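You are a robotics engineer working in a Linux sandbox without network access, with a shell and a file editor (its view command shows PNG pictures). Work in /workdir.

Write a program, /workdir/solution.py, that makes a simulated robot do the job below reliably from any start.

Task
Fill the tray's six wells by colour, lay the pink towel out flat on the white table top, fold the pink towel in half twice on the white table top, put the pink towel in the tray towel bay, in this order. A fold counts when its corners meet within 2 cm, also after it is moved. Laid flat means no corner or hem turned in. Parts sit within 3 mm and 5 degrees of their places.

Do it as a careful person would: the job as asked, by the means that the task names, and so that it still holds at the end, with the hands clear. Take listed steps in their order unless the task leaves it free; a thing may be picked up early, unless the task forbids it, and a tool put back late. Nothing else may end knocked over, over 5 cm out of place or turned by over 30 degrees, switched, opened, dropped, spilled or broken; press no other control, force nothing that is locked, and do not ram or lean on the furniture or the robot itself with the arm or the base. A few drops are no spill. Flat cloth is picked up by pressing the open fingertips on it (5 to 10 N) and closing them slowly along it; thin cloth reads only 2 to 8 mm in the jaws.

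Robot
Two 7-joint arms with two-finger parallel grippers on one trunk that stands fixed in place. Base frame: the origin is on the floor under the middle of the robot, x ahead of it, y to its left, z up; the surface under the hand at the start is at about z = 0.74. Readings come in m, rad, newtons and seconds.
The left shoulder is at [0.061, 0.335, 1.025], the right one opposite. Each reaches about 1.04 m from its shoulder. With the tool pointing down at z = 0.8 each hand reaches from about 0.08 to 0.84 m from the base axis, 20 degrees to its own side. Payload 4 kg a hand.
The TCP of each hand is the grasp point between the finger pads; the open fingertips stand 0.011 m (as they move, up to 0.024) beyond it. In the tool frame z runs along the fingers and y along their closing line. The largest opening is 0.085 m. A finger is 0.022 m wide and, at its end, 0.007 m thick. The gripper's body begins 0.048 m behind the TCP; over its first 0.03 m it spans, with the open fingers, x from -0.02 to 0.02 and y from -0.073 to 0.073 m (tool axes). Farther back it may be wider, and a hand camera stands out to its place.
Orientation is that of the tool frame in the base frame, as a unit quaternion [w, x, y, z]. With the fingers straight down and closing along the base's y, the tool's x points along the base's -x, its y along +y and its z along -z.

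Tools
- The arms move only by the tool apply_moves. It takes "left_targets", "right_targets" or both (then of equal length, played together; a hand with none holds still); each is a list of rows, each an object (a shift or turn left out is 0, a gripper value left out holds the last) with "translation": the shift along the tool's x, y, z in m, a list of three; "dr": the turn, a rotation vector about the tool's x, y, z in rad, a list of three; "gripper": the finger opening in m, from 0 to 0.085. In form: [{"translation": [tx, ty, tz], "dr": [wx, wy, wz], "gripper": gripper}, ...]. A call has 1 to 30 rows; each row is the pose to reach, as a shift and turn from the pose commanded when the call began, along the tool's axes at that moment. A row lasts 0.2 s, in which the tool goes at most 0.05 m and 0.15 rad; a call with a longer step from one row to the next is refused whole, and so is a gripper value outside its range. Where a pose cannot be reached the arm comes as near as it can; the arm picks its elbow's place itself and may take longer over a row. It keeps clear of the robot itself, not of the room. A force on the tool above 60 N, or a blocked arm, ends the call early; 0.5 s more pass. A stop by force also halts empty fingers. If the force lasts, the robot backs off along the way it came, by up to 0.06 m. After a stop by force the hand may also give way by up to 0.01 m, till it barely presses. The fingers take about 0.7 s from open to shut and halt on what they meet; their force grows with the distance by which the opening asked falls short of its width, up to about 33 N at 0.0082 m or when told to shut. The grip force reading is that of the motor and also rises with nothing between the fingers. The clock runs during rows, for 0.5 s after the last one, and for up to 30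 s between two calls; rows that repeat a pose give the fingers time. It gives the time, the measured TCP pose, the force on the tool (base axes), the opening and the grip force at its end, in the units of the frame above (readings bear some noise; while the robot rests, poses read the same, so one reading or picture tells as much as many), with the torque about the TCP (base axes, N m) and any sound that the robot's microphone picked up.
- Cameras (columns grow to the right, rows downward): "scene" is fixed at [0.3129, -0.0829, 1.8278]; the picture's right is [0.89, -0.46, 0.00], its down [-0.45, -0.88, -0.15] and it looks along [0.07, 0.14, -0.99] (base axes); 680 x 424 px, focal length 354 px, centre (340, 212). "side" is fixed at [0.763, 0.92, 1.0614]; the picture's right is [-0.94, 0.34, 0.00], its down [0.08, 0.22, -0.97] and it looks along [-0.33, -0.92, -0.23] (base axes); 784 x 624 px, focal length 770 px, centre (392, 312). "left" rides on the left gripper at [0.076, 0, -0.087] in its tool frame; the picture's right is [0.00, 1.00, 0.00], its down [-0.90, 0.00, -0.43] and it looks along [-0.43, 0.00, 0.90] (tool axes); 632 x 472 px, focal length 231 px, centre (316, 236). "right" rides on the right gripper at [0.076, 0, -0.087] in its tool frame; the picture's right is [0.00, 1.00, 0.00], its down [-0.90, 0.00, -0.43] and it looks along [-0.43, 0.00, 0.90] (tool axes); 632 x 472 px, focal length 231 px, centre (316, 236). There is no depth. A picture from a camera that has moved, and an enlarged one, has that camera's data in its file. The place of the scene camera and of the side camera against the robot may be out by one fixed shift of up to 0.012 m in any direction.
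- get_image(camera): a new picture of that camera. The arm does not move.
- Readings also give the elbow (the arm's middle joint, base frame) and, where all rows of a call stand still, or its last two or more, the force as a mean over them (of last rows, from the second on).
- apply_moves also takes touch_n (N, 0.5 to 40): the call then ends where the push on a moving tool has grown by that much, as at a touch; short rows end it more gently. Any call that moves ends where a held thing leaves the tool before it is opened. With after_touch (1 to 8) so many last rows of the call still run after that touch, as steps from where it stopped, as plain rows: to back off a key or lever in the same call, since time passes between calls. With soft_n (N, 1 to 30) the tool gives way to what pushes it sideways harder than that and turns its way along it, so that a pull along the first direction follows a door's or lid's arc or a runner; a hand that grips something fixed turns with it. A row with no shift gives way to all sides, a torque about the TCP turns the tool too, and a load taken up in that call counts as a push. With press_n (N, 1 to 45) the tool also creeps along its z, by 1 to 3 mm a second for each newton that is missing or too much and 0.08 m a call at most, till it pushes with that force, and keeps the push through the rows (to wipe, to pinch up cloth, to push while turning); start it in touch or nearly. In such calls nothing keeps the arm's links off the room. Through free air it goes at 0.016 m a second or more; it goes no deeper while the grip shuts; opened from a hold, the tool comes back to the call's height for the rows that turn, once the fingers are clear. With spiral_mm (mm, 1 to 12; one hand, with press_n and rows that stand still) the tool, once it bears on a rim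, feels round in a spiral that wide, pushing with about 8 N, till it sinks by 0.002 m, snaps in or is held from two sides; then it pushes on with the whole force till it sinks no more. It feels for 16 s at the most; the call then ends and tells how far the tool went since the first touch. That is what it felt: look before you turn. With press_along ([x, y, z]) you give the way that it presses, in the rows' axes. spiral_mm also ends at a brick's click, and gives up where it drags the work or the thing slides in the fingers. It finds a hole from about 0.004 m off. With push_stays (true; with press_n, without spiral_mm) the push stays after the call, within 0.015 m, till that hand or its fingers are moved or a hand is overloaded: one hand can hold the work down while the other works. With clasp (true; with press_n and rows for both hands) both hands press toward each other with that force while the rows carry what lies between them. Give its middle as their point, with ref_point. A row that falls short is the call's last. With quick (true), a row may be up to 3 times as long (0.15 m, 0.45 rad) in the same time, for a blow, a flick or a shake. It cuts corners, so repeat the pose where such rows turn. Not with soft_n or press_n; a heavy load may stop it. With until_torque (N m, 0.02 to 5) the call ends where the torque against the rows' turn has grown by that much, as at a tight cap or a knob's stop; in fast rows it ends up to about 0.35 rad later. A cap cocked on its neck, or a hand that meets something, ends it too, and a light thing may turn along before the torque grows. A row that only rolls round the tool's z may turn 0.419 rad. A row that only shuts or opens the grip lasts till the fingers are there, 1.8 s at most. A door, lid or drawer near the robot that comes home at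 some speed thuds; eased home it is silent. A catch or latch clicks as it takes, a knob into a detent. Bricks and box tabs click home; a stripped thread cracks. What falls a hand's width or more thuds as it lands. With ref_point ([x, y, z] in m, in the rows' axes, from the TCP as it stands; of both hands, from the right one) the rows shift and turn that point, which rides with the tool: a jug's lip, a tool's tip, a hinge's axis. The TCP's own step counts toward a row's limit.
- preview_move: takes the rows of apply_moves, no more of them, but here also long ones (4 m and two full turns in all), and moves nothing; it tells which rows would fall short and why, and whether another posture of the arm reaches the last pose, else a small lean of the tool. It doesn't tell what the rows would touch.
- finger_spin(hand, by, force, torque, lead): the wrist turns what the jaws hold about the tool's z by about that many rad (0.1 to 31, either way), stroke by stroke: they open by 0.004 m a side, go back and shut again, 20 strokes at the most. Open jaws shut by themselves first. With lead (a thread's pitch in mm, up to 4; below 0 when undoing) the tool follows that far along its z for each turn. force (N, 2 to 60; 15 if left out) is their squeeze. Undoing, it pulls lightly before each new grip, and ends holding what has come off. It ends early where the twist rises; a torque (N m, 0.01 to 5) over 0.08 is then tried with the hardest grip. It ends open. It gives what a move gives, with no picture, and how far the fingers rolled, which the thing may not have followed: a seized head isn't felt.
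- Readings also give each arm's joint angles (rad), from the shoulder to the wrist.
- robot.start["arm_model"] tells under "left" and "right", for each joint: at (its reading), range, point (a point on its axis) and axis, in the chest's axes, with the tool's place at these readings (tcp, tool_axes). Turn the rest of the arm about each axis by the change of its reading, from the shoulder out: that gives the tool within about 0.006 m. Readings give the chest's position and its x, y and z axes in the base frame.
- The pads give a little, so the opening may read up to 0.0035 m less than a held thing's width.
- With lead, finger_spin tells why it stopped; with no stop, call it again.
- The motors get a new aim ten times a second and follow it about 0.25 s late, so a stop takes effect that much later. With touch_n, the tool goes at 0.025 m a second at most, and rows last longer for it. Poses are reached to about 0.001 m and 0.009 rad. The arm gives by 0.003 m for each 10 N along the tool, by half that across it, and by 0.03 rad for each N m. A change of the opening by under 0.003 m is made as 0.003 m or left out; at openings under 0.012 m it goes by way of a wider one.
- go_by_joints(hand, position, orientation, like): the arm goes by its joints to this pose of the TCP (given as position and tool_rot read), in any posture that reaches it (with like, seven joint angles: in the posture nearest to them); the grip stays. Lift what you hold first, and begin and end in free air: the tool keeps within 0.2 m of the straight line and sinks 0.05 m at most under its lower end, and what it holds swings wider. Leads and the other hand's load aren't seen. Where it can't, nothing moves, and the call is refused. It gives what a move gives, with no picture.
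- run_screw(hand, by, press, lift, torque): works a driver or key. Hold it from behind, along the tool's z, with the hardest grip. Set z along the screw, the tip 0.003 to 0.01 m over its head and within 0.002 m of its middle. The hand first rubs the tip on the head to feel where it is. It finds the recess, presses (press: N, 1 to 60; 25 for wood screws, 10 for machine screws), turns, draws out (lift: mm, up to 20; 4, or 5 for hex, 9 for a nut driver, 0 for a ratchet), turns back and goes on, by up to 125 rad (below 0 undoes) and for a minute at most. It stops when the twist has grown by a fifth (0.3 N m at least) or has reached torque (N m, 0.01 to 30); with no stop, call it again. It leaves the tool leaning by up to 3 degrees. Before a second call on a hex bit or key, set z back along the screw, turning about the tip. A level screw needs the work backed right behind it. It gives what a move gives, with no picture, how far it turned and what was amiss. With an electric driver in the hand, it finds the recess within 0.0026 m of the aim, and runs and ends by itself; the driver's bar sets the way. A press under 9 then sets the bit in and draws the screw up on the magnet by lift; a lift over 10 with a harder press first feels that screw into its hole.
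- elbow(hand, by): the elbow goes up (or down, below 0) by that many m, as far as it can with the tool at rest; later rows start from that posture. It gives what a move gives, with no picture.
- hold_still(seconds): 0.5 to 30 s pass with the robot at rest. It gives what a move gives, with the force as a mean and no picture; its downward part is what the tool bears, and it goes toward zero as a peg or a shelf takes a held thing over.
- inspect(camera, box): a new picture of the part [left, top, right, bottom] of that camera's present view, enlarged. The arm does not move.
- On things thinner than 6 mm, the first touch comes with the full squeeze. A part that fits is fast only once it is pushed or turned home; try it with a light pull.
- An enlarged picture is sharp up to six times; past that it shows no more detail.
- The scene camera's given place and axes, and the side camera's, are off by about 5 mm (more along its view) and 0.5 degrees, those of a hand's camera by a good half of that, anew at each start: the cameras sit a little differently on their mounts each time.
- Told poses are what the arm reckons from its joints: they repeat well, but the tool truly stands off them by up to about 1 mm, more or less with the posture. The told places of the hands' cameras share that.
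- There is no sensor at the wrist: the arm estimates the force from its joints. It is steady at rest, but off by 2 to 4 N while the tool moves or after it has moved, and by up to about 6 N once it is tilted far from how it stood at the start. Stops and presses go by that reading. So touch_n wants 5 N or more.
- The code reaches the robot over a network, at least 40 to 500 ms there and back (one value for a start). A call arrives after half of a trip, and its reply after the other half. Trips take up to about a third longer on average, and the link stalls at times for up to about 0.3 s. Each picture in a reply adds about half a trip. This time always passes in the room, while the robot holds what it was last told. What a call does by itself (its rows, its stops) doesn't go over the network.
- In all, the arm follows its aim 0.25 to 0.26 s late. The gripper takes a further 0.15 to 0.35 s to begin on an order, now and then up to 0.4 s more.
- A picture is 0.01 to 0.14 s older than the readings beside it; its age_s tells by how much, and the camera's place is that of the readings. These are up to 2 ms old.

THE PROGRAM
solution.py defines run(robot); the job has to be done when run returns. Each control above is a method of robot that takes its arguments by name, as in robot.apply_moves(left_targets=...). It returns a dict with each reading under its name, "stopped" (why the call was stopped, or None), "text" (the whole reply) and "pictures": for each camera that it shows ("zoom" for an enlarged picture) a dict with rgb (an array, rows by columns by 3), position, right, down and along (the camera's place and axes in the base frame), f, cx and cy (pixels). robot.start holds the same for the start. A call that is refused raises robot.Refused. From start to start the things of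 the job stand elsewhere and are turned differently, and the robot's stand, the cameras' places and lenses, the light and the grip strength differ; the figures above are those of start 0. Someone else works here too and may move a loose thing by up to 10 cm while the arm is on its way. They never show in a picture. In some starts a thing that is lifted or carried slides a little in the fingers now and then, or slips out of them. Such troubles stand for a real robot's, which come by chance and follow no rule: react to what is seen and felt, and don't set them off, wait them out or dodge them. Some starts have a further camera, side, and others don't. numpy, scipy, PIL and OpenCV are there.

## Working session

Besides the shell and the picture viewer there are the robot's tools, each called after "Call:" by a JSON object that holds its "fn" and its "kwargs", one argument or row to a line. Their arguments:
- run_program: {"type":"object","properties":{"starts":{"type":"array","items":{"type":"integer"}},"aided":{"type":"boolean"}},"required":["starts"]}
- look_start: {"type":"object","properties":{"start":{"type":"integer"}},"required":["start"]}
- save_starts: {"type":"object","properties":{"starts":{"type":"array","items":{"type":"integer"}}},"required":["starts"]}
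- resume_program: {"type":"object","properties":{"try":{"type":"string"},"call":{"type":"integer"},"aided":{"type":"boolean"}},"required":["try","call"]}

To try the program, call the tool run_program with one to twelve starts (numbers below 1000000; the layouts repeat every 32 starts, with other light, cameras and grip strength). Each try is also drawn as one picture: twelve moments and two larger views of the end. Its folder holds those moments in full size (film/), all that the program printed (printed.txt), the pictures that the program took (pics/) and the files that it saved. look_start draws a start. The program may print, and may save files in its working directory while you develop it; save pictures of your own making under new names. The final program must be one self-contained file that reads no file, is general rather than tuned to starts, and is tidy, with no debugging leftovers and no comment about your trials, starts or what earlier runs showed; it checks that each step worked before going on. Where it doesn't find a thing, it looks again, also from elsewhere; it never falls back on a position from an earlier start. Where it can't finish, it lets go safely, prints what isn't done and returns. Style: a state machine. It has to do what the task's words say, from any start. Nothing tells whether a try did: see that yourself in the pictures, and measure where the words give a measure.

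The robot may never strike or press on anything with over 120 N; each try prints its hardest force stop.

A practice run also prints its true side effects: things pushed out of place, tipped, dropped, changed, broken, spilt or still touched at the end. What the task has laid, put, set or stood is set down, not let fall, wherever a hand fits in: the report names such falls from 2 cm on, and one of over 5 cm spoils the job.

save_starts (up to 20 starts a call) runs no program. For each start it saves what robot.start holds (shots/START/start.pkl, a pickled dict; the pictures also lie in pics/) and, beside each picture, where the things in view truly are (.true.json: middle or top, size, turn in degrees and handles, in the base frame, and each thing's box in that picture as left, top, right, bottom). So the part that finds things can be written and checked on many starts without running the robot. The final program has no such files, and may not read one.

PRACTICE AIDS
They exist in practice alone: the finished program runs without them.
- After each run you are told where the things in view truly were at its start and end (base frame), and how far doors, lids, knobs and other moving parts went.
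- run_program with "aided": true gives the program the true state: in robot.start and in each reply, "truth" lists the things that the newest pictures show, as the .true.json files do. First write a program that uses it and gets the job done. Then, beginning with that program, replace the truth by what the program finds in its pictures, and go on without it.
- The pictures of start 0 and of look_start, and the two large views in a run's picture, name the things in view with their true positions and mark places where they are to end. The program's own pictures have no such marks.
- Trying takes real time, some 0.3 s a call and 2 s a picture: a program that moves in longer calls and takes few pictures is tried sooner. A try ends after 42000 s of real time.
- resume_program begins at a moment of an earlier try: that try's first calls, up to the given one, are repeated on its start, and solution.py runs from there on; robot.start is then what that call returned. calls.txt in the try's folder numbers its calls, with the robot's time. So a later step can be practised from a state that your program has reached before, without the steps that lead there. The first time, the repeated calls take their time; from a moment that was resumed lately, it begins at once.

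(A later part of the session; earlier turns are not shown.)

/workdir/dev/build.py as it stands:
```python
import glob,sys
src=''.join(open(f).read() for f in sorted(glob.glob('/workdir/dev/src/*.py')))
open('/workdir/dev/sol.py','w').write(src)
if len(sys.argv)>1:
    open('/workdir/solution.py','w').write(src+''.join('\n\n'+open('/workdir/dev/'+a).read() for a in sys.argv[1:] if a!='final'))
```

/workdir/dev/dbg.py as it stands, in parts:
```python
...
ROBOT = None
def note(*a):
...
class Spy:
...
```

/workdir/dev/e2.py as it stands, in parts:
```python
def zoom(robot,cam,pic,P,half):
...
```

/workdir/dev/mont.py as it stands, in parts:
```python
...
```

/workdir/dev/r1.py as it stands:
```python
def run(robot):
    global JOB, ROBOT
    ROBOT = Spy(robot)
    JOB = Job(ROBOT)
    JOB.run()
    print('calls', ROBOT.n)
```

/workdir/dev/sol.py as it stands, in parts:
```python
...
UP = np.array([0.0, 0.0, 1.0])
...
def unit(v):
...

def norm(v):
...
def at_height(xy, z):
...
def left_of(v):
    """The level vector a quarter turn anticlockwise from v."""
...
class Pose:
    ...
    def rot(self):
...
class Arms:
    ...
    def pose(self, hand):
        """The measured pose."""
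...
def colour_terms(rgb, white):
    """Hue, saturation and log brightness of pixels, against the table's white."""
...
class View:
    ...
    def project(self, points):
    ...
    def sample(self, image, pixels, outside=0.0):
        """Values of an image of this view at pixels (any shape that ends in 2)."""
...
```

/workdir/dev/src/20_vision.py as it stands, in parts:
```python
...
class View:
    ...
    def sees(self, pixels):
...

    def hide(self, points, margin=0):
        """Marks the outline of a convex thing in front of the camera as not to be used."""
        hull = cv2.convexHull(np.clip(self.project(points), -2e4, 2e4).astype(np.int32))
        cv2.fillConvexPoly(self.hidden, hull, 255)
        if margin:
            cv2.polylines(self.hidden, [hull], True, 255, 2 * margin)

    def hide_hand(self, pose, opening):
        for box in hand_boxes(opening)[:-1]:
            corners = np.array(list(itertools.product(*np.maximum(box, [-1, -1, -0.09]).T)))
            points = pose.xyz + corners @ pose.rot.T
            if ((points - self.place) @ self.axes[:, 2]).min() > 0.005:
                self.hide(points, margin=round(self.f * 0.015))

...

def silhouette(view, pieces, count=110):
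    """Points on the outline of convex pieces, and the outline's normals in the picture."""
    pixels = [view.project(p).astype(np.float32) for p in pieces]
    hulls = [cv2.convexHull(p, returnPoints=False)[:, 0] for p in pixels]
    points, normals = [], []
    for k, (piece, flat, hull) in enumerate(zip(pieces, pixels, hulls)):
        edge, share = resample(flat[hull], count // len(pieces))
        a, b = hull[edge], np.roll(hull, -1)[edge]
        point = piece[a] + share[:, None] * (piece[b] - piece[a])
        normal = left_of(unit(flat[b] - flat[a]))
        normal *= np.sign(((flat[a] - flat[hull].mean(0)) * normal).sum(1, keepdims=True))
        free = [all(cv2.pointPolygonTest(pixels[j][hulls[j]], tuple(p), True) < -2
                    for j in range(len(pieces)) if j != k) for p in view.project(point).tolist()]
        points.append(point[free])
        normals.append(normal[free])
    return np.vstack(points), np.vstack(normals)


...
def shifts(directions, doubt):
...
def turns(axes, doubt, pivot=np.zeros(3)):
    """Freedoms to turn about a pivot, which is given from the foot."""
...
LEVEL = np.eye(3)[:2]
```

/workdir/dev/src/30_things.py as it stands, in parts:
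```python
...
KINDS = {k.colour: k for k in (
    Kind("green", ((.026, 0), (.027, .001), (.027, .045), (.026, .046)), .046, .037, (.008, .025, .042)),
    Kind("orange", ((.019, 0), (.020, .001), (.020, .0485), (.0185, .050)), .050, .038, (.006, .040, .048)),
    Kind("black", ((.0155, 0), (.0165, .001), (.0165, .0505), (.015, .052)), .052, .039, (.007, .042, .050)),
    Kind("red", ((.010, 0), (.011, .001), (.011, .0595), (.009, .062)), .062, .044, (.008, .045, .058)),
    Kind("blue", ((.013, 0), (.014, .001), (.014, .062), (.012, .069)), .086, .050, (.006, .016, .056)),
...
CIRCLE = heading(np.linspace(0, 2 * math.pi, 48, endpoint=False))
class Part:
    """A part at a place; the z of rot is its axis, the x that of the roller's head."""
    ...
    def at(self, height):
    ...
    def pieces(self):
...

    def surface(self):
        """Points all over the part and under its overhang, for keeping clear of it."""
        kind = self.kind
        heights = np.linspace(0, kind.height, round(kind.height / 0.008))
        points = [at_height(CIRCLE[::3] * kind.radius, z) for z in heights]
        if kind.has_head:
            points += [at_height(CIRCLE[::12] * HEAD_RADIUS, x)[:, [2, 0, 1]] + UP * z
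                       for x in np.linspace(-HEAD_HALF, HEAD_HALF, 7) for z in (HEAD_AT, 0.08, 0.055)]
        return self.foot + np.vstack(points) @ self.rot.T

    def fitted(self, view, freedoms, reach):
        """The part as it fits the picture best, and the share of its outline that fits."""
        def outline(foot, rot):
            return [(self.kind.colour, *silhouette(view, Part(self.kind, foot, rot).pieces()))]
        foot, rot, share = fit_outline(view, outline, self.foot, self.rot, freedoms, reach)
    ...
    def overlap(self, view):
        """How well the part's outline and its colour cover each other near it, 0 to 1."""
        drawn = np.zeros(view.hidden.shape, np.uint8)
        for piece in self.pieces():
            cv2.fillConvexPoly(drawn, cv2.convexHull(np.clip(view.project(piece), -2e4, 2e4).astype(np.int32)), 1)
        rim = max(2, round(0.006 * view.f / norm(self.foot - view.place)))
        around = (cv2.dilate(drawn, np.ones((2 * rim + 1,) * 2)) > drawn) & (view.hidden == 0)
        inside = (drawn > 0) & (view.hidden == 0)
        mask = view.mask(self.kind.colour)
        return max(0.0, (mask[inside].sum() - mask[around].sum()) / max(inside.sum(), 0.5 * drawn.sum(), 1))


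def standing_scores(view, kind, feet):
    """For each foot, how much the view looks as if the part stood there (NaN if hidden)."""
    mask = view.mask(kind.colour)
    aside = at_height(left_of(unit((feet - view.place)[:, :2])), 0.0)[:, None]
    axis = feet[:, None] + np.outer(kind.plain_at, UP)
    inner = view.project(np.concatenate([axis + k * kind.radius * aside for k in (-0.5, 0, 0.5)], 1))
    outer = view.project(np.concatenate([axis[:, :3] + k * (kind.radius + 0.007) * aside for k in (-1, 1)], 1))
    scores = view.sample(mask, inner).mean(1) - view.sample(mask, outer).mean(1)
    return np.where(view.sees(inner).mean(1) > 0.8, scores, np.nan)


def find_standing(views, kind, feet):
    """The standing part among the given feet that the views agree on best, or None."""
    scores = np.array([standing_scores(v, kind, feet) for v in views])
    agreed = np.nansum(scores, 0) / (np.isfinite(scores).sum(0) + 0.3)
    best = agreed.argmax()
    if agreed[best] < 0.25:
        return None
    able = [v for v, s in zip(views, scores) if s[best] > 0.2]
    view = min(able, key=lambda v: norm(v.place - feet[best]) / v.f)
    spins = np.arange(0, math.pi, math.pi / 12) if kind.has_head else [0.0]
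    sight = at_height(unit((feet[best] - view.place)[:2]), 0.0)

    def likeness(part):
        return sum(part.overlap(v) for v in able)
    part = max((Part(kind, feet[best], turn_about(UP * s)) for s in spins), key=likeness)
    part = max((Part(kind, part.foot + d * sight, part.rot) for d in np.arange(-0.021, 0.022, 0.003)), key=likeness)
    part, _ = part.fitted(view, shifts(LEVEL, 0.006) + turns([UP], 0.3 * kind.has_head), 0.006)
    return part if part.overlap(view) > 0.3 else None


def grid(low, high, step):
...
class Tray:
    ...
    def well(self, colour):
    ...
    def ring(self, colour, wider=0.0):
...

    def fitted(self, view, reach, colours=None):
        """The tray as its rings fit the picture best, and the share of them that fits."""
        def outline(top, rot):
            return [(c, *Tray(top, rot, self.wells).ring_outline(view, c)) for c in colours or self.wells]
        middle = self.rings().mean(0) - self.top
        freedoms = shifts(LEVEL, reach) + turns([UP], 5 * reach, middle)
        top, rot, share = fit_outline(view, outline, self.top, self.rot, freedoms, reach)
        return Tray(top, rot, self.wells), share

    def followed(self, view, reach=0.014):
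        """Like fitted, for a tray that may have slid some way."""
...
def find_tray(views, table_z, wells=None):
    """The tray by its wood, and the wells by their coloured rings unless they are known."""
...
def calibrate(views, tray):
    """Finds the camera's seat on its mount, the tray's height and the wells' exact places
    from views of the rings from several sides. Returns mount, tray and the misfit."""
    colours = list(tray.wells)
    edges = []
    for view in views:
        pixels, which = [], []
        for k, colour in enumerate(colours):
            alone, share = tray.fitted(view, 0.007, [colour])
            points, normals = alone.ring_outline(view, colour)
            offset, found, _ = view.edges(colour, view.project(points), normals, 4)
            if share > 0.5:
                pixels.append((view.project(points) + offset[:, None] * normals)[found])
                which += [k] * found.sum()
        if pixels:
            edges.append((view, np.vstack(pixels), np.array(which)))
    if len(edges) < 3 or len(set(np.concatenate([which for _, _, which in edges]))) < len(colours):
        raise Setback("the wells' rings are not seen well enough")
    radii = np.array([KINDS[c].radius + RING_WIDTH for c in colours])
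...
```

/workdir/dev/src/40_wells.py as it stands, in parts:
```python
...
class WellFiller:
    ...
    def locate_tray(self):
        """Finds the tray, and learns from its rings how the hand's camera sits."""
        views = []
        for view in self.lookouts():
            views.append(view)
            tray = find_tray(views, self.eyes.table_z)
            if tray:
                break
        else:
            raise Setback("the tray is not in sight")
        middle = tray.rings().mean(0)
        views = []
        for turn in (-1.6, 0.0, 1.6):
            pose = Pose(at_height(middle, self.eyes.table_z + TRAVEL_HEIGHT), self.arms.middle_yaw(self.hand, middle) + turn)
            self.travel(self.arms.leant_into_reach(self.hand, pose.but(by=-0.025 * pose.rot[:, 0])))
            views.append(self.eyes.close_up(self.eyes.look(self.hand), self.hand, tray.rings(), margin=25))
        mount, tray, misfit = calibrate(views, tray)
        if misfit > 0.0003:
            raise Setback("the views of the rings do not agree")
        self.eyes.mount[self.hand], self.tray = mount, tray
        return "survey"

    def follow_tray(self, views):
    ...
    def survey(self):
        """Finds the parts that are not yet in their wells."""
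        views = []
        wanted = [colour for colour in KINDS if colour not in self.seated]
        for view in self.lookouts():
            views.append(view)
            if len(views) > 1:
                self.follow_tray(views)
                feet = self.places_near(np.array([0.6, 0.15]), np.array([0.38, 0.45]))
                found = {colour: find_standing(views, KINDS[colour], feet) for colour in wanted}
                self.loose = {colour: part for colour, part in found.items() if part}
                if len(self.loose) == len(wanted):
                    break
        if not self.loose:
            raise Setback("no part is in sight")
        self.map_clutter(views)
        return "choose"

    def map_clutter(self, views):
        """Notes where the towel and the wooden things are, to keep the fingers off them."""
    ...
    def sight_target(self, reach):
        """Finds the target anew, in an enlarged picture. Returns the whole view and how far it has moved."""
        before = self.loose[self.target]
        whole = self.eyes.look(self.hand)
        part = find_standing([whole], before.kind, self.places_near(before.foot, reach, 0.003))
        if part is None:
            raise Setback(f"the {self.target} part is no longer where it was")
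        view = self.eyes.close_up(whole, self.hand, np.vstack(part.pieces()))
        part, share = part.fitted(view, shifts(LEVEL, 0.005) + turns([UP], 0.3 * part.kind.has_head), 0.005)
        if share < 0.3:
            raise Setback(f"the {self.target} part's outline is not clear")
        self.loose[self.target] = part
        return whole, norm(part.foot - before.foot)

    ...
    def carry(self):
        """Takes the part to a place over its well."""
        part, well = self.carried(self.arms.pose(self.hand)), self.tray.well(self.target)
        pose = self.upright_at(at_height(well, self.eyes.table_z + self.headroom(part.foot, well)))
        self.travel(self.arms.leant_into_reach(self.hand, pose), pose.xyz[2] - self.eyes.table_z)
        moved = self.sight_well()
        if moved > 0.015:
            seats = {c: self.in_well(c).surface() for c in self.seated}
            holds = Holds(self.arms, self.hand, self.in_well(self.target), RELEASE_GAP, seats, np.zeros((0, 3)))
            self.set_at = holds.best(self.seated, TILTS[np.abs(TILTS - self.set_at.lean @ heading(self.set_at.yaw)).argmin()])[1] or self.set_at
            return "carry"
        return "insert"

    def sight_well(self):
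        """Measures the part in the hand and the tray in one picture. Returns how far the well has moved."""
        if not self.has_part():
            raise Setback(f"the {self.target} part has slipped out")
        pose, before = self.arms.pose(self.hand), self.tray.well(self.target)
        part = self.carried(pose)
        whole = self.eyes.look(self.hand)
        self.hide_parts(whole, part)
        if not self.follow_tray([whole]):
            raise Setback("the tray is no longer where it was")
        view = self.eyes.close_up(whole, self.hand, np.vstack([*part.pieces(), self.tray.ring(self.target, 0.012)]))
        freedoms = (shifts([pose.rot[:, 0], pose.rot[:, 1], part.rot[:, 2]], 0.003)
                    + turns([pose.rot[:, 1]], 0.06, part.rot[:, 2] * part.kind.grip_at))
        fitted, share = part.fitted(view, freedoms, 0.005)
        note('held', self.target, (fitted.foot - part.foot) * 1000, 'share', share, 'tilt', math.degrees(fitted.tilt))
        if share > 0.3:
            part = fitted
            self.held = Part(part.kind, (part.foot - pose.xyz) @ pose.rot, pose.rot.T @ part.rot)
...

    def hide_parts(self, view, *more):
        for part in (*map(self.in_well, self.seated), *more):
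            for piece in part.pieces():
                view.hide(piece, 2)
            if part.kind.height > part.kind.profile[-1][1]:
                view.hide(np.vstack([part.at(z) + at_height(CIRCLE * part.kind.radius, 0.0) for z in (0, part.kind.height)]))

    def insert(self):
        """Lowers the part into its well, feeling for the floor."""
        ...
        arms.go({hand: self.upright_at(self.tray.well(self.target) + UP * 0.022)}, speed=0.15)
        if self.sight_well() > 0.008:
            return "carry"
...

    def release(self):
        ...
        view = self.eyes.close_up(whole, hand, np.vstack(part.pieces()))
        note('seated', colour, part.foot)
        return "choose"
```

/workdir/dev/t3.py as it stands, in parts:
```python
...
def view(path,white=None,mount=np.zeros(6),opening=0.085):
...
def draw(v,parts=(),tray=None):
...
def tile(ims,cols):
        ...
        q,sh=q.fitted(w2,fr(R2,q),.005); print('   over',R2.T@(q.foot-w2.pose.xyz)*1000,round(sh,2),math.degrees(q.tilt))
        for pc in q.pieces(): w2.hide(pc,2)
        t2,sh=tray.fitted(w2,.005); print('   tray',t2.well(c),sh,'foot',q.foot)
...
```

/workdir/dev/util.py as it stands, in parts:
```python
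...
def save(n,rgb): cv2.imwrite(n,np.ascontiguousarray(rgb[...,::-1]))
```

View /workdir/dev/m1.png

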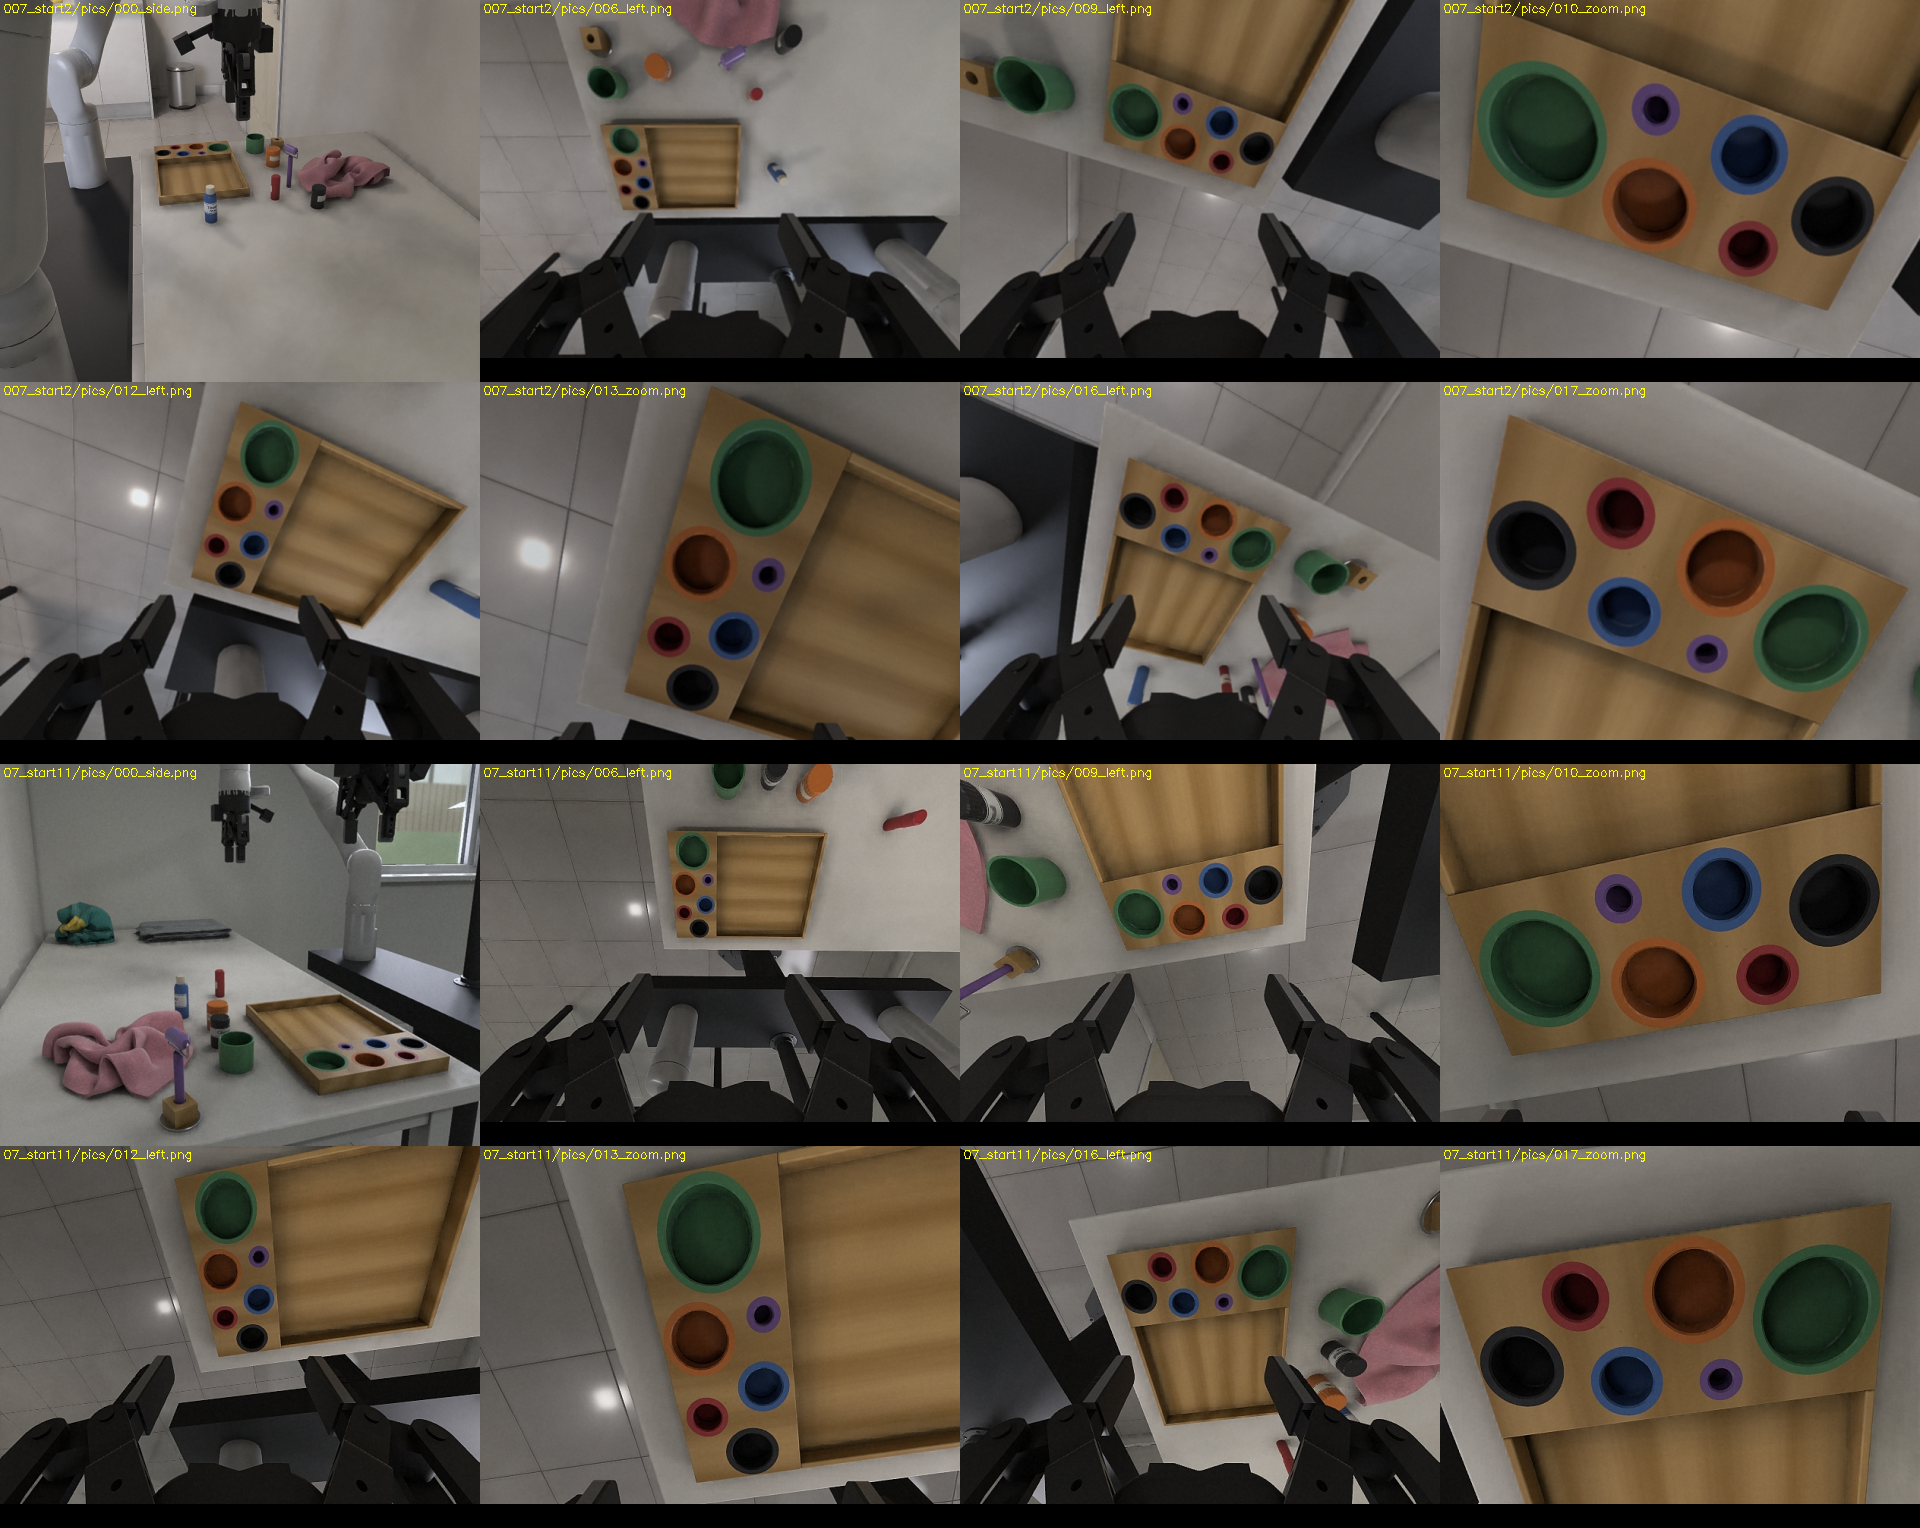

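```bash
cd /workdir/dev; cat > t5.py <<'EOF'
from t3 import *
ims=[]
for run in ('007_start2','007_start11'):
    P=f'../runs/{run}/pics/'
    v=view(P+'006_left'); tray=find_tray([v],.74); print(tray.top,tray.rot[0],tray.wells,v.white)
    ims.append(draw(v,(),tray))
    for n in ('010','013','017'):
        w=view(P+n+'_zoom',v.white); ims.append(draw(w,(),tray))
        print([ (c,round(tray.fitted(w,0.007,[c])[1],2)) for c in tray.wells])
        t2,sh=tray.followed(w); print(sh,[ (c,round(t2.fitted(w,0.004,[c])[1],2)) for c in tray.wells])
        for c in tray.wells:
            h,s,b=colour_terms(w.sample(w.rgb,w.project(t2.ring(c,-.003))),w.white); print('   ',c,np.median(h).round(),np.median(s).round(2),np.median(b).round(2),end='')
        print()
save('m1.png',cv2.resize(tile(ims,4),None,fx=.7,fy=.7,interpolation=cv2.INTER_AREA))
EOF
python3 t5.py; python3 mont.py m2.png 3 0 ../runs/007_start1/pics/{075,077,080}_left.png
```

```text
[0.34  0.326 0.764] [1. 0. 0.] {'green': array([0.071, 0.107]), 'orange': array([0.009, 0.125]), 'black': array([-0.089,  0.101]), 'red': array([-0.053,  0.133]), 'blue': array([-0.033,  0.083]), 'purple': array([0.019, 0.077])} [146.7913 143.8587 139.201 ]
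[('green', np.float64(0.27)), ('orange', np.float64(0.25)), ('black', np.float64(1.0)), ('red', np.float64(1.0)), ('blue', np.float64(1.0)), ('purple', np.float64(1.0))]
0.5868055555555556 [('green', np.float64(1.0)), ('orange', np.float64(0.88)), ('black', np.float64(1.0)), ('red', np.float64(1.0)), ('blue', np.float64(1.0)), ('purple', np.float64(1.0))]
    green 170.0 0.46 -0.76    orange 61.0 1.07 -0.65    black 273.0 0.08 -1.33    red 26.0 0.9 -0.83    blue 244.0 0.8 -0.68    purple 300.0 0.52 -0.61
[('green', np.float64(0.27)), ('orange', np.float64(0.31)), ('black', np.float64(1.0)), ('red', np.float64(1.0)), ('blue', np.float64(1.0)), ('purple', np.float64(1.0))]
0.6805555555555556 [('green', np.float64(1.0)), ('orange', np.float64(0.98)), ('black', np.float64(1.0)), ('red', np.float64(1.0)), ('blue', np.float64(1.0)), ('purple', np.float64(1.0))]
    green 170.0 0.48 -0.96    orange 61.0 1.09 -0.85    black 262.0 0.11 -1.61    red 25.0 0.99 -1.1    blue 244.0 0.81 -0.87    purple 299.0 0.53 -0.81
[('green', np.float64(0.17)), ('orange', np.float64(0.19)), ('black', np.float64(0.17)), ('red', np.float64(0.23)), ('blue', np.float64(0.23)), ('purple', np.float64(0.23))]
0.6354166666666666 [('green', np.float64(1.0)), ('orange', np.float64(0.98)), ('black', np.float64(1.0)), ('red', np.float64(1.0)), ('blue', np.float64(1.0)), ('purple', np.float64(1.0))]
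    green 170.0 0.47 -0.73    orange 62.0 1.12 -0.63    black 265.0 0.12 -1.35    red 25.0 0.99 -0.85    blue 244.0 0.82 -0.65    purple 300.0 0.52 -0.58
[0.441 0.168 0.764] [1. 0. 0.] {'green': array([0.075, 0.107]), 'orange': array([0.011, 0.125]), 'black': array([-0.087,  0.099]), 'red': array([-0.049,  0.133]), 'blue': array([-0.031,  0.083]), 'purple': array([0.023, 0.077])} [156.865  150.9753 143.0791]
[('green', np.float64(0.38)), ('orange', np.float64(0.4)), ('black', np.float64(0.44)), ('red', np.float64(0.52)), ('blue', np.float64(0.46)), ('purple', np.float64(0.6))]
0.4375 [('green', np.float64(0.38)), ('orange', np.float64(0.4)), ('black', np.float64(0.42)), ('red', np.float64(0.52)), ('blue', np.float64(0.46)), ('purple', np.float64(0.6))]
    green 171.0 0.49 -0.89    orange 62.0 1.15 -0.75    black 259.0 0.1 -1.47    red 25.0 0.98 -0.96    blue 243.0 0.85 -0.74    purple 299.0 0.53 -0.66
[('green', np.float64(0.42)), ('orange', np.float64(0.48)), ('black', np.float64(0.56)), ('red', np.float64(0.67)), ('blue', np.float64(0.58)), ('purple', np.float64(0.83))]
0.5486111111111112 [('green', np.float64(0.42)), ('orange', np.float64(0.46)), ('black', np.float64(0.58)), ('red', np.float64(0.67)), ('blue', np.float64(0.58)), ('purple', np.float64(0.83))]
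    green 172.0 0.49 -0.9    orange 62.0 1.08 -0.8    black 257.0 0.11 -1.43    red 25.0 0.96 -0.96    blue 243.0 0.82 -0.73    purple 298.0 0.52 -0.71
[('green', np.float64(0.35)), ('orange', np.float64(0.4)), ('black', np.float64(0.44)), ('red', np.float64(0.5)), ('blue', np.float64(0.48)), ('purple', np.float64(0.62))]
0.4201388888888889 [('green', np.float64(0.38)), ('orange', np.float64(0.42)), ('black', np.float64(0.44)), ('red', np.float64(0.48)), ('blue', np.float64(0.48)), ('purple', np.float64(0.65))]
    green 171.0 0.49 -0.94    orange 62.0 1.11 -0.83    black 260.0 0.12 -1.47    red 25.0 0.97 -1.0    blue 243.0 0.83 -0.74    purple 299.0 0.52 -0.7
```

View /workdir/dev/m2.png

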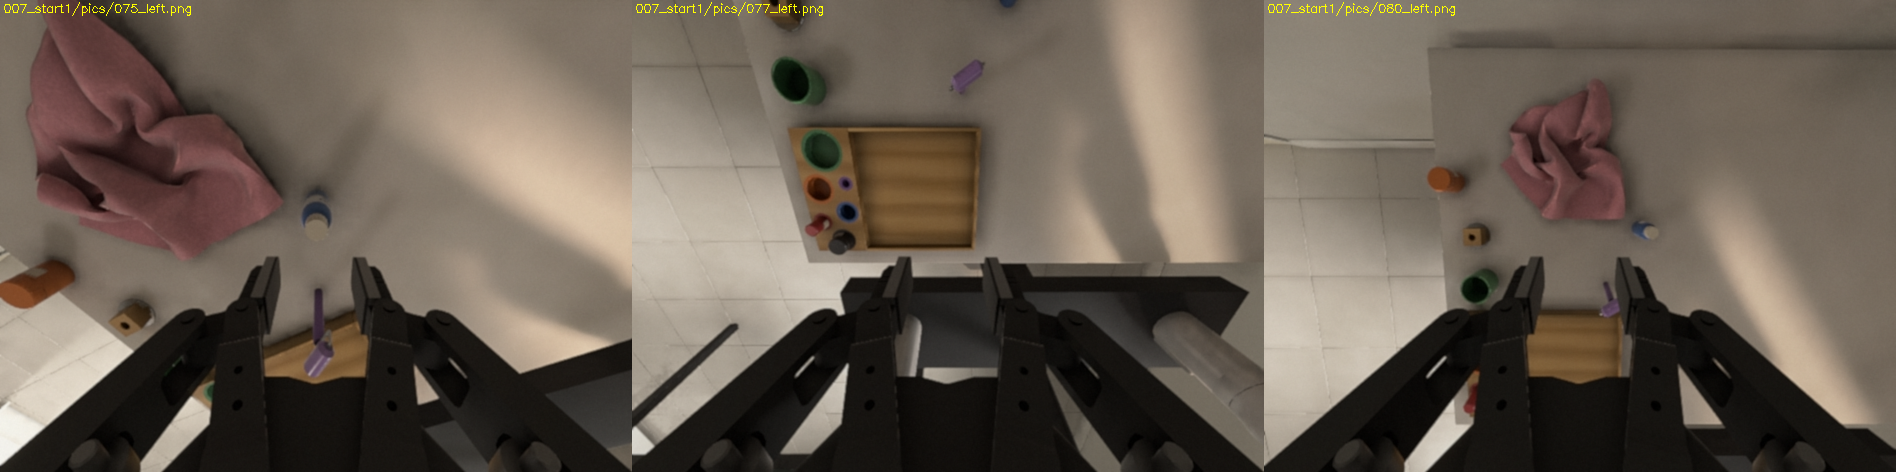

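```bash
cd /workdir/dev; python3 - <<'EOF'
p='src/30_things.py'; s=open(p).read()
s=s.replace('''    def fitted(self, view, reach, colours=None):
        """The tray as its rings fit the picture best, and the share of them that fits."""''','''    def fitted(self, view, reach, colours=None, rise=0.0):
        """The tray as its rings fit the picture best, and the share of them that fits."""''')
s=s.replace("freedoms = shifts(LEVEL, reach) + turns([UP], 5 * reach, middle)","freedoms = shifts(LEVEL, reach) + shifts([UP], rise) + turns([UP], 5 * reach, middle)")
s=s.replace('''        pixels, which = [], []
        for k, colour in enumerate(colours):
            alone, share = tray.fitted(view, 0.007, [colour])
''','''        pixels, which = [], []
        near, _ = tray.followed(view)
        for k, colour in enumerate(colours):
            alone, share = near.fitted(view, 0.004, [colour], rise=0.008)
''')
old=s[s.index("def standing_scores"):s.index("def find_standing")]
new='''def standing_scores(view, kind, feet):
    """For each foot, how much the view looks as if the part stood there (NaN if hidden)."""
    mask = view.mask(kind.colour)
    facing = at_height(unit((view.place - feet)[:, :2]), 0.0)[:, None]
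    aside = at_height(left_of(facing), 0.0)
    axis = feet[:, None] + np.outer(kind.plain_at, UP)
    inner = view.project(np.concatenate([axis + kind.radius * (k * aside + 0.6 * facing) for k in (-0.5, 0, 0.5)], 1))
    outer = view.project(np.concatenate([axis[:, :3] + k * (kind.radius + 0.007) * aside for k in (-1, 1)], 1))
    scores = view.sample(mask, inner).mean(1) - view.sample(mask, outer).mean(1)
    return np.where(view.sees(inner).mean(1) > 0.8, scores, np.nan)


'''
s=s.replace(old,new)
s=s.replace('''        drawn = np.zeros(view.hidden.shape, np.uint8)
        for piece in self.pieces():
            cv2.fillConvexPoly(drawn, cv2.convexHull(np.clip(view.project(piece), -2e4, 2e4).astype(np.int32)), 1)
        rim = max(2, round(0.006 * view.f / norm(self.foot - view.place)))
        around = (cv2.dilate(drawn, np.ones((2 * rim + 1,) * 2)) > drawn) & (view.hidden == 0)
        inside = (drawn > 0) & (view.hidden == 0)
        mask = view.mask(self.kind.colour)
        return max(0.0, (mask[inside].sum() - mask[around].sum()) / max(inside.sum(), 0.5 * drawn.sum(), 1))
''','''        drawn = view.covered_by(self.pieces())
        rim = max(2, round(0.006 * view.f / norm(self.foot - view.place)))
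        around = (cv2.dilate(drawn, np.ones((2 * rim + 1,) * 2)) > drawn) & (view.hidden == 0)
        drawn = drawn > view.covered_by(self.cap())
        inside = drawn & (view.hidden == 0)
        mask = view.mask(self.kind.colour)
        return max(0.0, (mask[inside].sum() - mask[around].sum()) / max(inside.sum(), 0.5 * drawn.sum(), 1))
''')
s=s.replace('''    def surface(self):''','''    def cap(self):
        """The piece that stands on the coloured body, if there is one."""
        radius, body_top = self.kind.profile[-1]
        if self.kind.has_head or body_top == self.kind.height:
            return []
        return [self.foot + np.vstack([at_height(CIRCLE * radius, z) for z in (body_top, self.kind.height)]) @ self.rot.T]

    def surface(self):''')
s=s.replace('''            return [(self.kind.colour, *silhouette(view, Part(self.kind, foot, rot).pieces()))]''','''            part = Part(self.kind, foot, rot)
            return [(self.kind.colour, *silhouette(view, part.pieces(), part.cap()))]''')
open(p,'w').write(s)
p='src/20_vision.py'; s=open(p).read()
s=s.replace('''    def hide(self, points, margin=0):
        """Marks the outline of a convex thing in front of the camera as not to be used."""
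        hull = cv2.convexHull(np.clip(self.project(points), -2e4, 2e4).astype(np.int32))
        cv2.fillConvexPoly(self.hidden, hull, 255)
        if margin:
            cv2.polylines(self.hidden, [hull], True, 255, 2 * margin)
''','''    def covered_by(self, pieces, margin=0):
        """The pixels that convex pieces in front of the camera take up."""
        covered = np.zeros((self.height, self.width), np.uint8)
        for piece in pieces:
            hull = cv2.convexHull(np.clip(self.project(piece), -2e4, 2e4).astype(np.int32))
            cv2.fillConvexPoly(covered, hull, 255)
            if margin:
                cv2.polylines(covered, [hull], True, 255, 2 * margin)
        return covered

    def hide(self, pieces, margin=0):
        """Marks what convex pieces take up as not to be used."""
        self.hidden |= self.covered_by(pieces, margin)
''')
s=s.replace("self.hide(points, margin=round(self.f * 0.015))","self.hide([points], margin=round(self.f * 0.015))")
s=s.replace('''def silhouette(view, pieces, count=110):
    """Points on the outline of convex pieces, and the outline's normals in the picture."""
    pixels = [view.project(p).astype(np.float32) for p in pieces]
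''','''def silhouette(view, pieces, covers=(), count=110):
    """Points on the outline of convex pieces, clear of those that only cover them, and the
    outline's normals in the picture."""
    pixels = [view.project(p).astype(np.float32) for p in (*pieces, *covers)]
''')
s=s.replace("for j in range(len(pieces)) if j != k)","for j in range(len(pixels)) if j != k)")
open(p,'w').write(s)
p='src/40_wells.py'; s=open(p).read()
old=s[s.index("        for part in (*map(self.in_well, self.seated), *more):"):s.index("    def insert(self):")]
s=s.replace(old,'''        for part in (*map(self.in_well, self.seated), *more):
            view.hide(part.pieces() + part.cap(), 2)

''')
open(p,'w').write(s)
EOF
sed -i 's/for pc in q.pieces(): w2.hide(pc,2)/w2.hide(q.pieces(),2)/' t3.py
python3 build.py dbg.py r1.py
cat > t5.py <<'EOF'
from t3 import *
ims=[]
for run in ('007_start2','007_start11'):
    P=f'../runs/{run}/pics/'
    v=view(P+'006_left'); tray=find_tray([v],.74)
    vs=[view(P+n+'_zoom',v.white) for n in ('010','013','017')]
    m,t,mis=calibrate(vs,tray); print(m*1000,t.top,mis,{c:t.well(c)[:2] for c in t.wells})
    print([t.fitted(w,0.003)[1] for w in vs])
v=view('../runs/007_start1/pics/075_left',opening=.042)
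feet=at_height(grid((.55,0),(.8,.26),.003).reshape(-1,2),.74)
print(np.nanmax(standing_scores(v,KINDS['blue'],feet)))
p=find_standing([v],KINDS['blue'],feet); print(p.foot,p.overlap(v))
w=view('../runs/007_start0/pics/'+sorted(f.split('/')[-1] for f in glob.glob('../runs/007_start0/pics/*zoom.png'))[0])
EOF
python3 t5.py; grep -n "blue" ../runs/007_start0/printed.txt | head; ls ../runs/007_start0/pics | grep zoom.png | tr '\n' ' '
```

```text
[ 1.4081 -3.4336  0.2961 -0.3037  3.1577 -2.6574] [0.3435 0.3189 0.7641] 8.672952389813266e-05 {'green': array([0.4143, 0.4257]), 'orange': array([0.3521, 0.4448]), 'black': array([0.2545, 0.4187]), 'red': array([0.2918, 0.4509]), 'blue': array([0.3099, 0.4026]), 'purple': array([0.3621, 0.3966])}
[np.float64(0.9895833333333334), np.float64(0.9965277777777778), np.float64(1.0)]
[ 0.2264  0.9883  8.7399  8.7578  0.5002 -0.4413] [0.4408 0.1662 0.764 ] 5.245339561535874e-05 {'green': array([0.5143, 0.2722]), 'orange': array([0.4524, 0.2916]), 'black': array([0.3552, 0.2661]), 'red': array([0.3924, 0.2979]), 'blue': array([0.4102, 0.2498]), 'purple': array([0.4621, 0.2435])}
[np.float64(0.9930555555555556), np.float64(0.9895833333333334), np.float64(1.0)]
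0.6666667
[0.6642 0.1363 0.74  ] 0.310126582278481
33:[ 109.7] == approach blue
34:[ 113.5] == grasp blue
35:[ 120.0] == carry blue
36:[ 123.6] held blue [-0.7754 -0.9028 -0.9895] share 0.2698 tilt 1.2339
38:[ 123.6] == insert blue
39:[ 124.8] held blue [-1.4538 -0.5792 -0.1925] share 0.3492 tilt 0.6594
42:[ 127.8] == release blue
43:[ 129.9] seated blue [0.3094 0.3992 0.745 ]
44:[ 129.9] == choose blue
009_zoom.png 013_zoom.png 017_zoom.png 023_zoom.png 026_zoom.png 030_zoom.png 036_zoom.png 040_zoom.png 043_zoom.png 052_zoom.png 055_zoom.png 062_zoom.png 065_zoom.png 072_zoom.png 076_zoom.png 079_zoom.png 086_zoom.png 090_zoom.png 097_zoom.png 100_zoom.png 104_zoom.png 111_zoom.png 114_zoom.png 120_zoom.png 124_zoom.png 127_zoom.png 134_zoom.png 137_zoom.png 143_zoom.png 147_zoom.png 150_zoom.png 157_zoom.png 160_zoom.png 166_zoom.png 170_zoom.png 173_zoom.png 180_zoom.png 183_zoom.png 189_zoom.png 
```

```bash
cd /workdir/dev; python3 mont.py m2.png 4 480 ../runs/007_start0/pics/{104,111,114,120,124,127,173,180,183,030,036,040}_zoom.png
```

```text
(no output)
```

View /workdir/dev/m2.png

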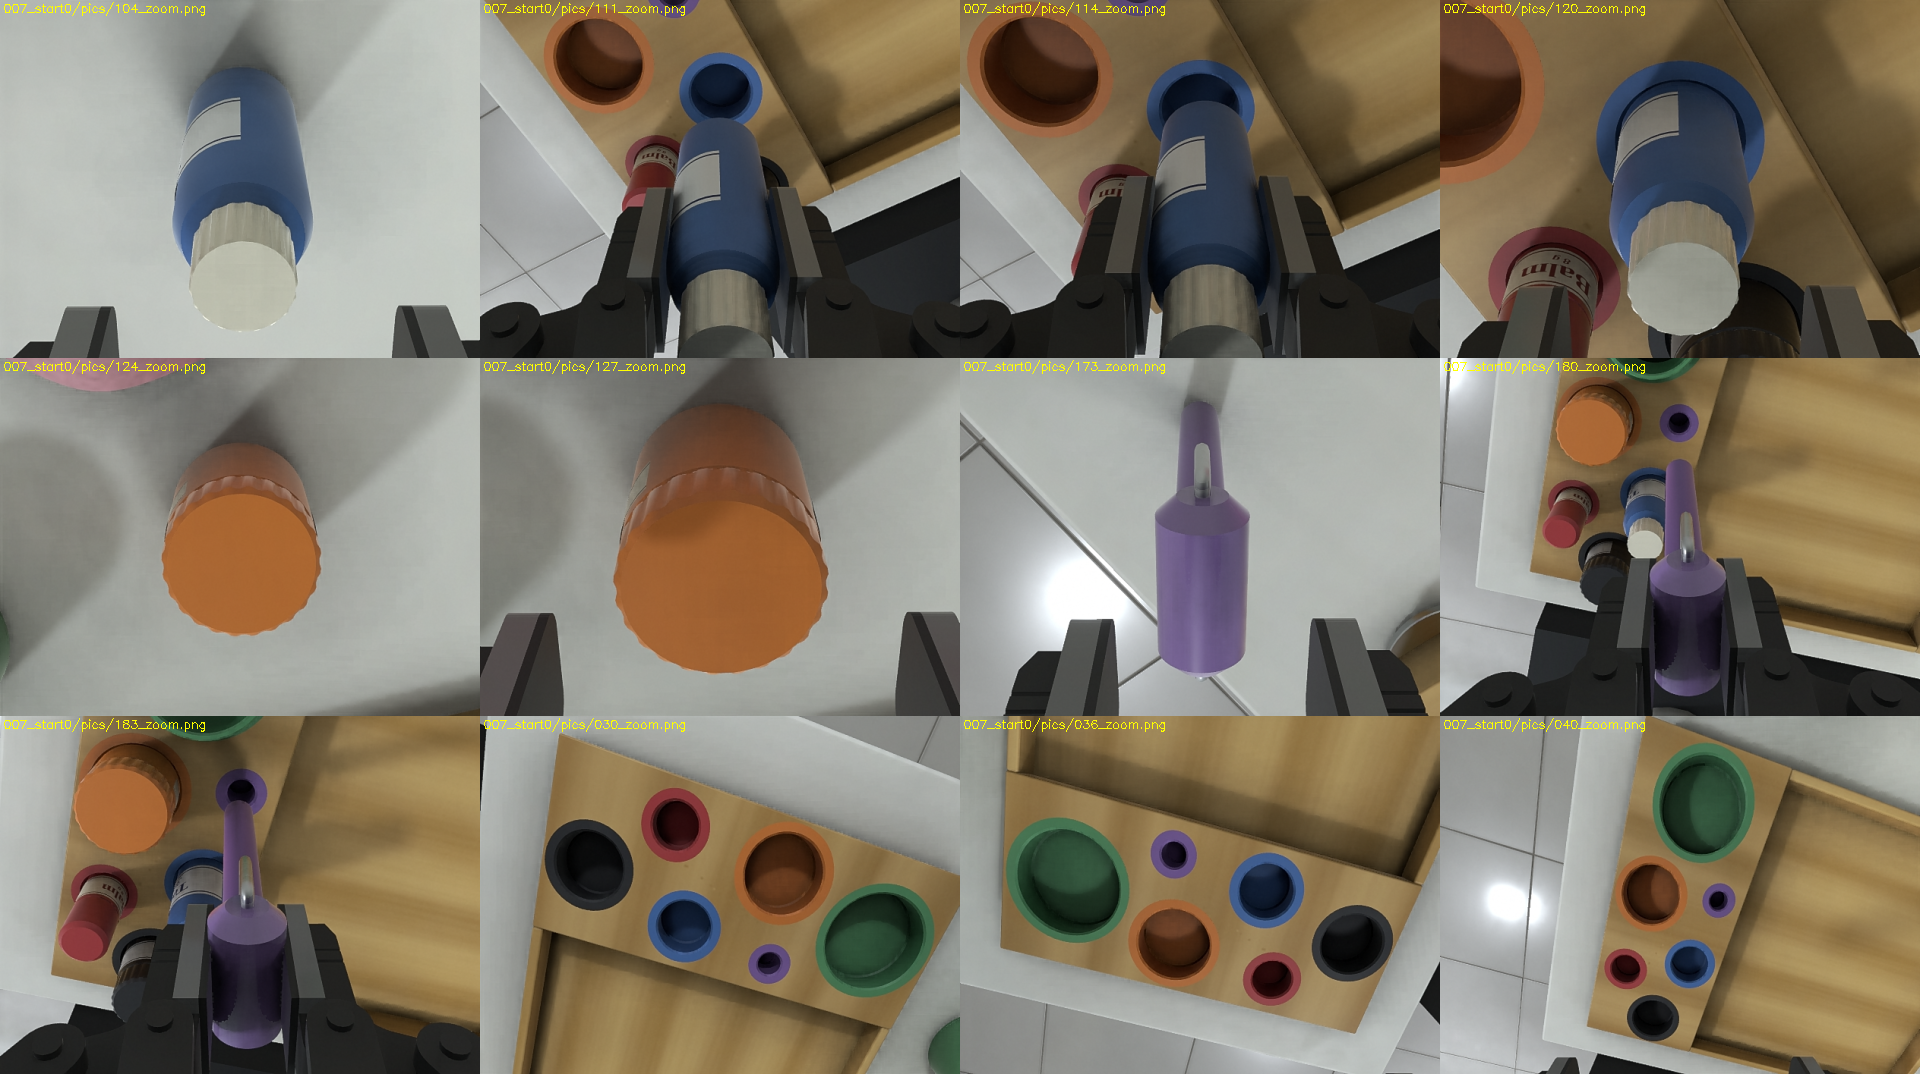

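```bash
cd /workdir/dev; python3 - <<'EOF'
p='src/30_things.py'; s=open(p).read()
s=s.replace("return part if part.overlap(view) > 0.3 else None","return part if part.overlap(view) > 0.2 else None")
open(p,'w').write(s)
p='src/40_wells.py'; s=open(p).read()
s=s.replace("        moved = self.sight_well()\n","        moved = self.sight_well(0.25)\n")
s=s.replace("def sight_well(self):","def sight_well(self, least_share):")
s=s.replace("if share > 0.3:\n            part = fitted","if share > least_share:\n            part = fitted")
s=s.replace("if self.sight_well() > 0.008:","if self.sight_well(0.5) > 0.008:")
s=s.replace("'tilt', math.degrees(fitted.tilt))","'tilt', math.degrees(fitted.tilt), terr(fitted))")
s=s.replace("        self.loose[self.target] = part\n        return whole","        note('sight', self.target, part.foot, share, terr(part))\n        self.loose[self.target] = part\n        return whole")
s=s.replace("        note('seated', colour, part.foot)\n","""        fitted, share = part.fitted(view, shifts([UP], 0.006) + turns(np.eye(3), 0.04), 0.006)
        note('seated', colour, (fitted.foot - part.foot) * 1000, share, math.degrees(fitted.tilt), terr(part))
""")
s=s.replace("        self.eyes.mount[self.hand], self.tray = mount, tray\n","""        self.eyes.mount[self.hand], self.tray = mount, tray
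        note('mount', mount * 1000, misfit, tray.top, 'cam-tcp', (views[-1].told_place - self.arms.pose(self.hand).xyz - self.arms.pose(self.hand).rot @ [.0763, 0, -.087]) * 1000)
""")
s=s.replace("        self.map_clutter(views)\n","        note('found', {c: terr(p) for c, p in self.loose.items()})\n        self.map_clutter(views)\n")
open(p,'w').write(s)
EOF
cat >> dbg.py <<'EOF'
def terr(part):
    t = [v for k, v in ROBOT.truth.items() if k.startswith(part.kind.colour)]
    if not t: return ''
    t = t[0]
    return 'err ' + str(((part.at(part.kind.height / 2) - t['centre']) * 1000).round(1)) + (' TILT %s' % t['tilt'] if t['tilt'] else '')
EOF
python3 build.py dbg.py r1.py
```

```text
(no output)
```

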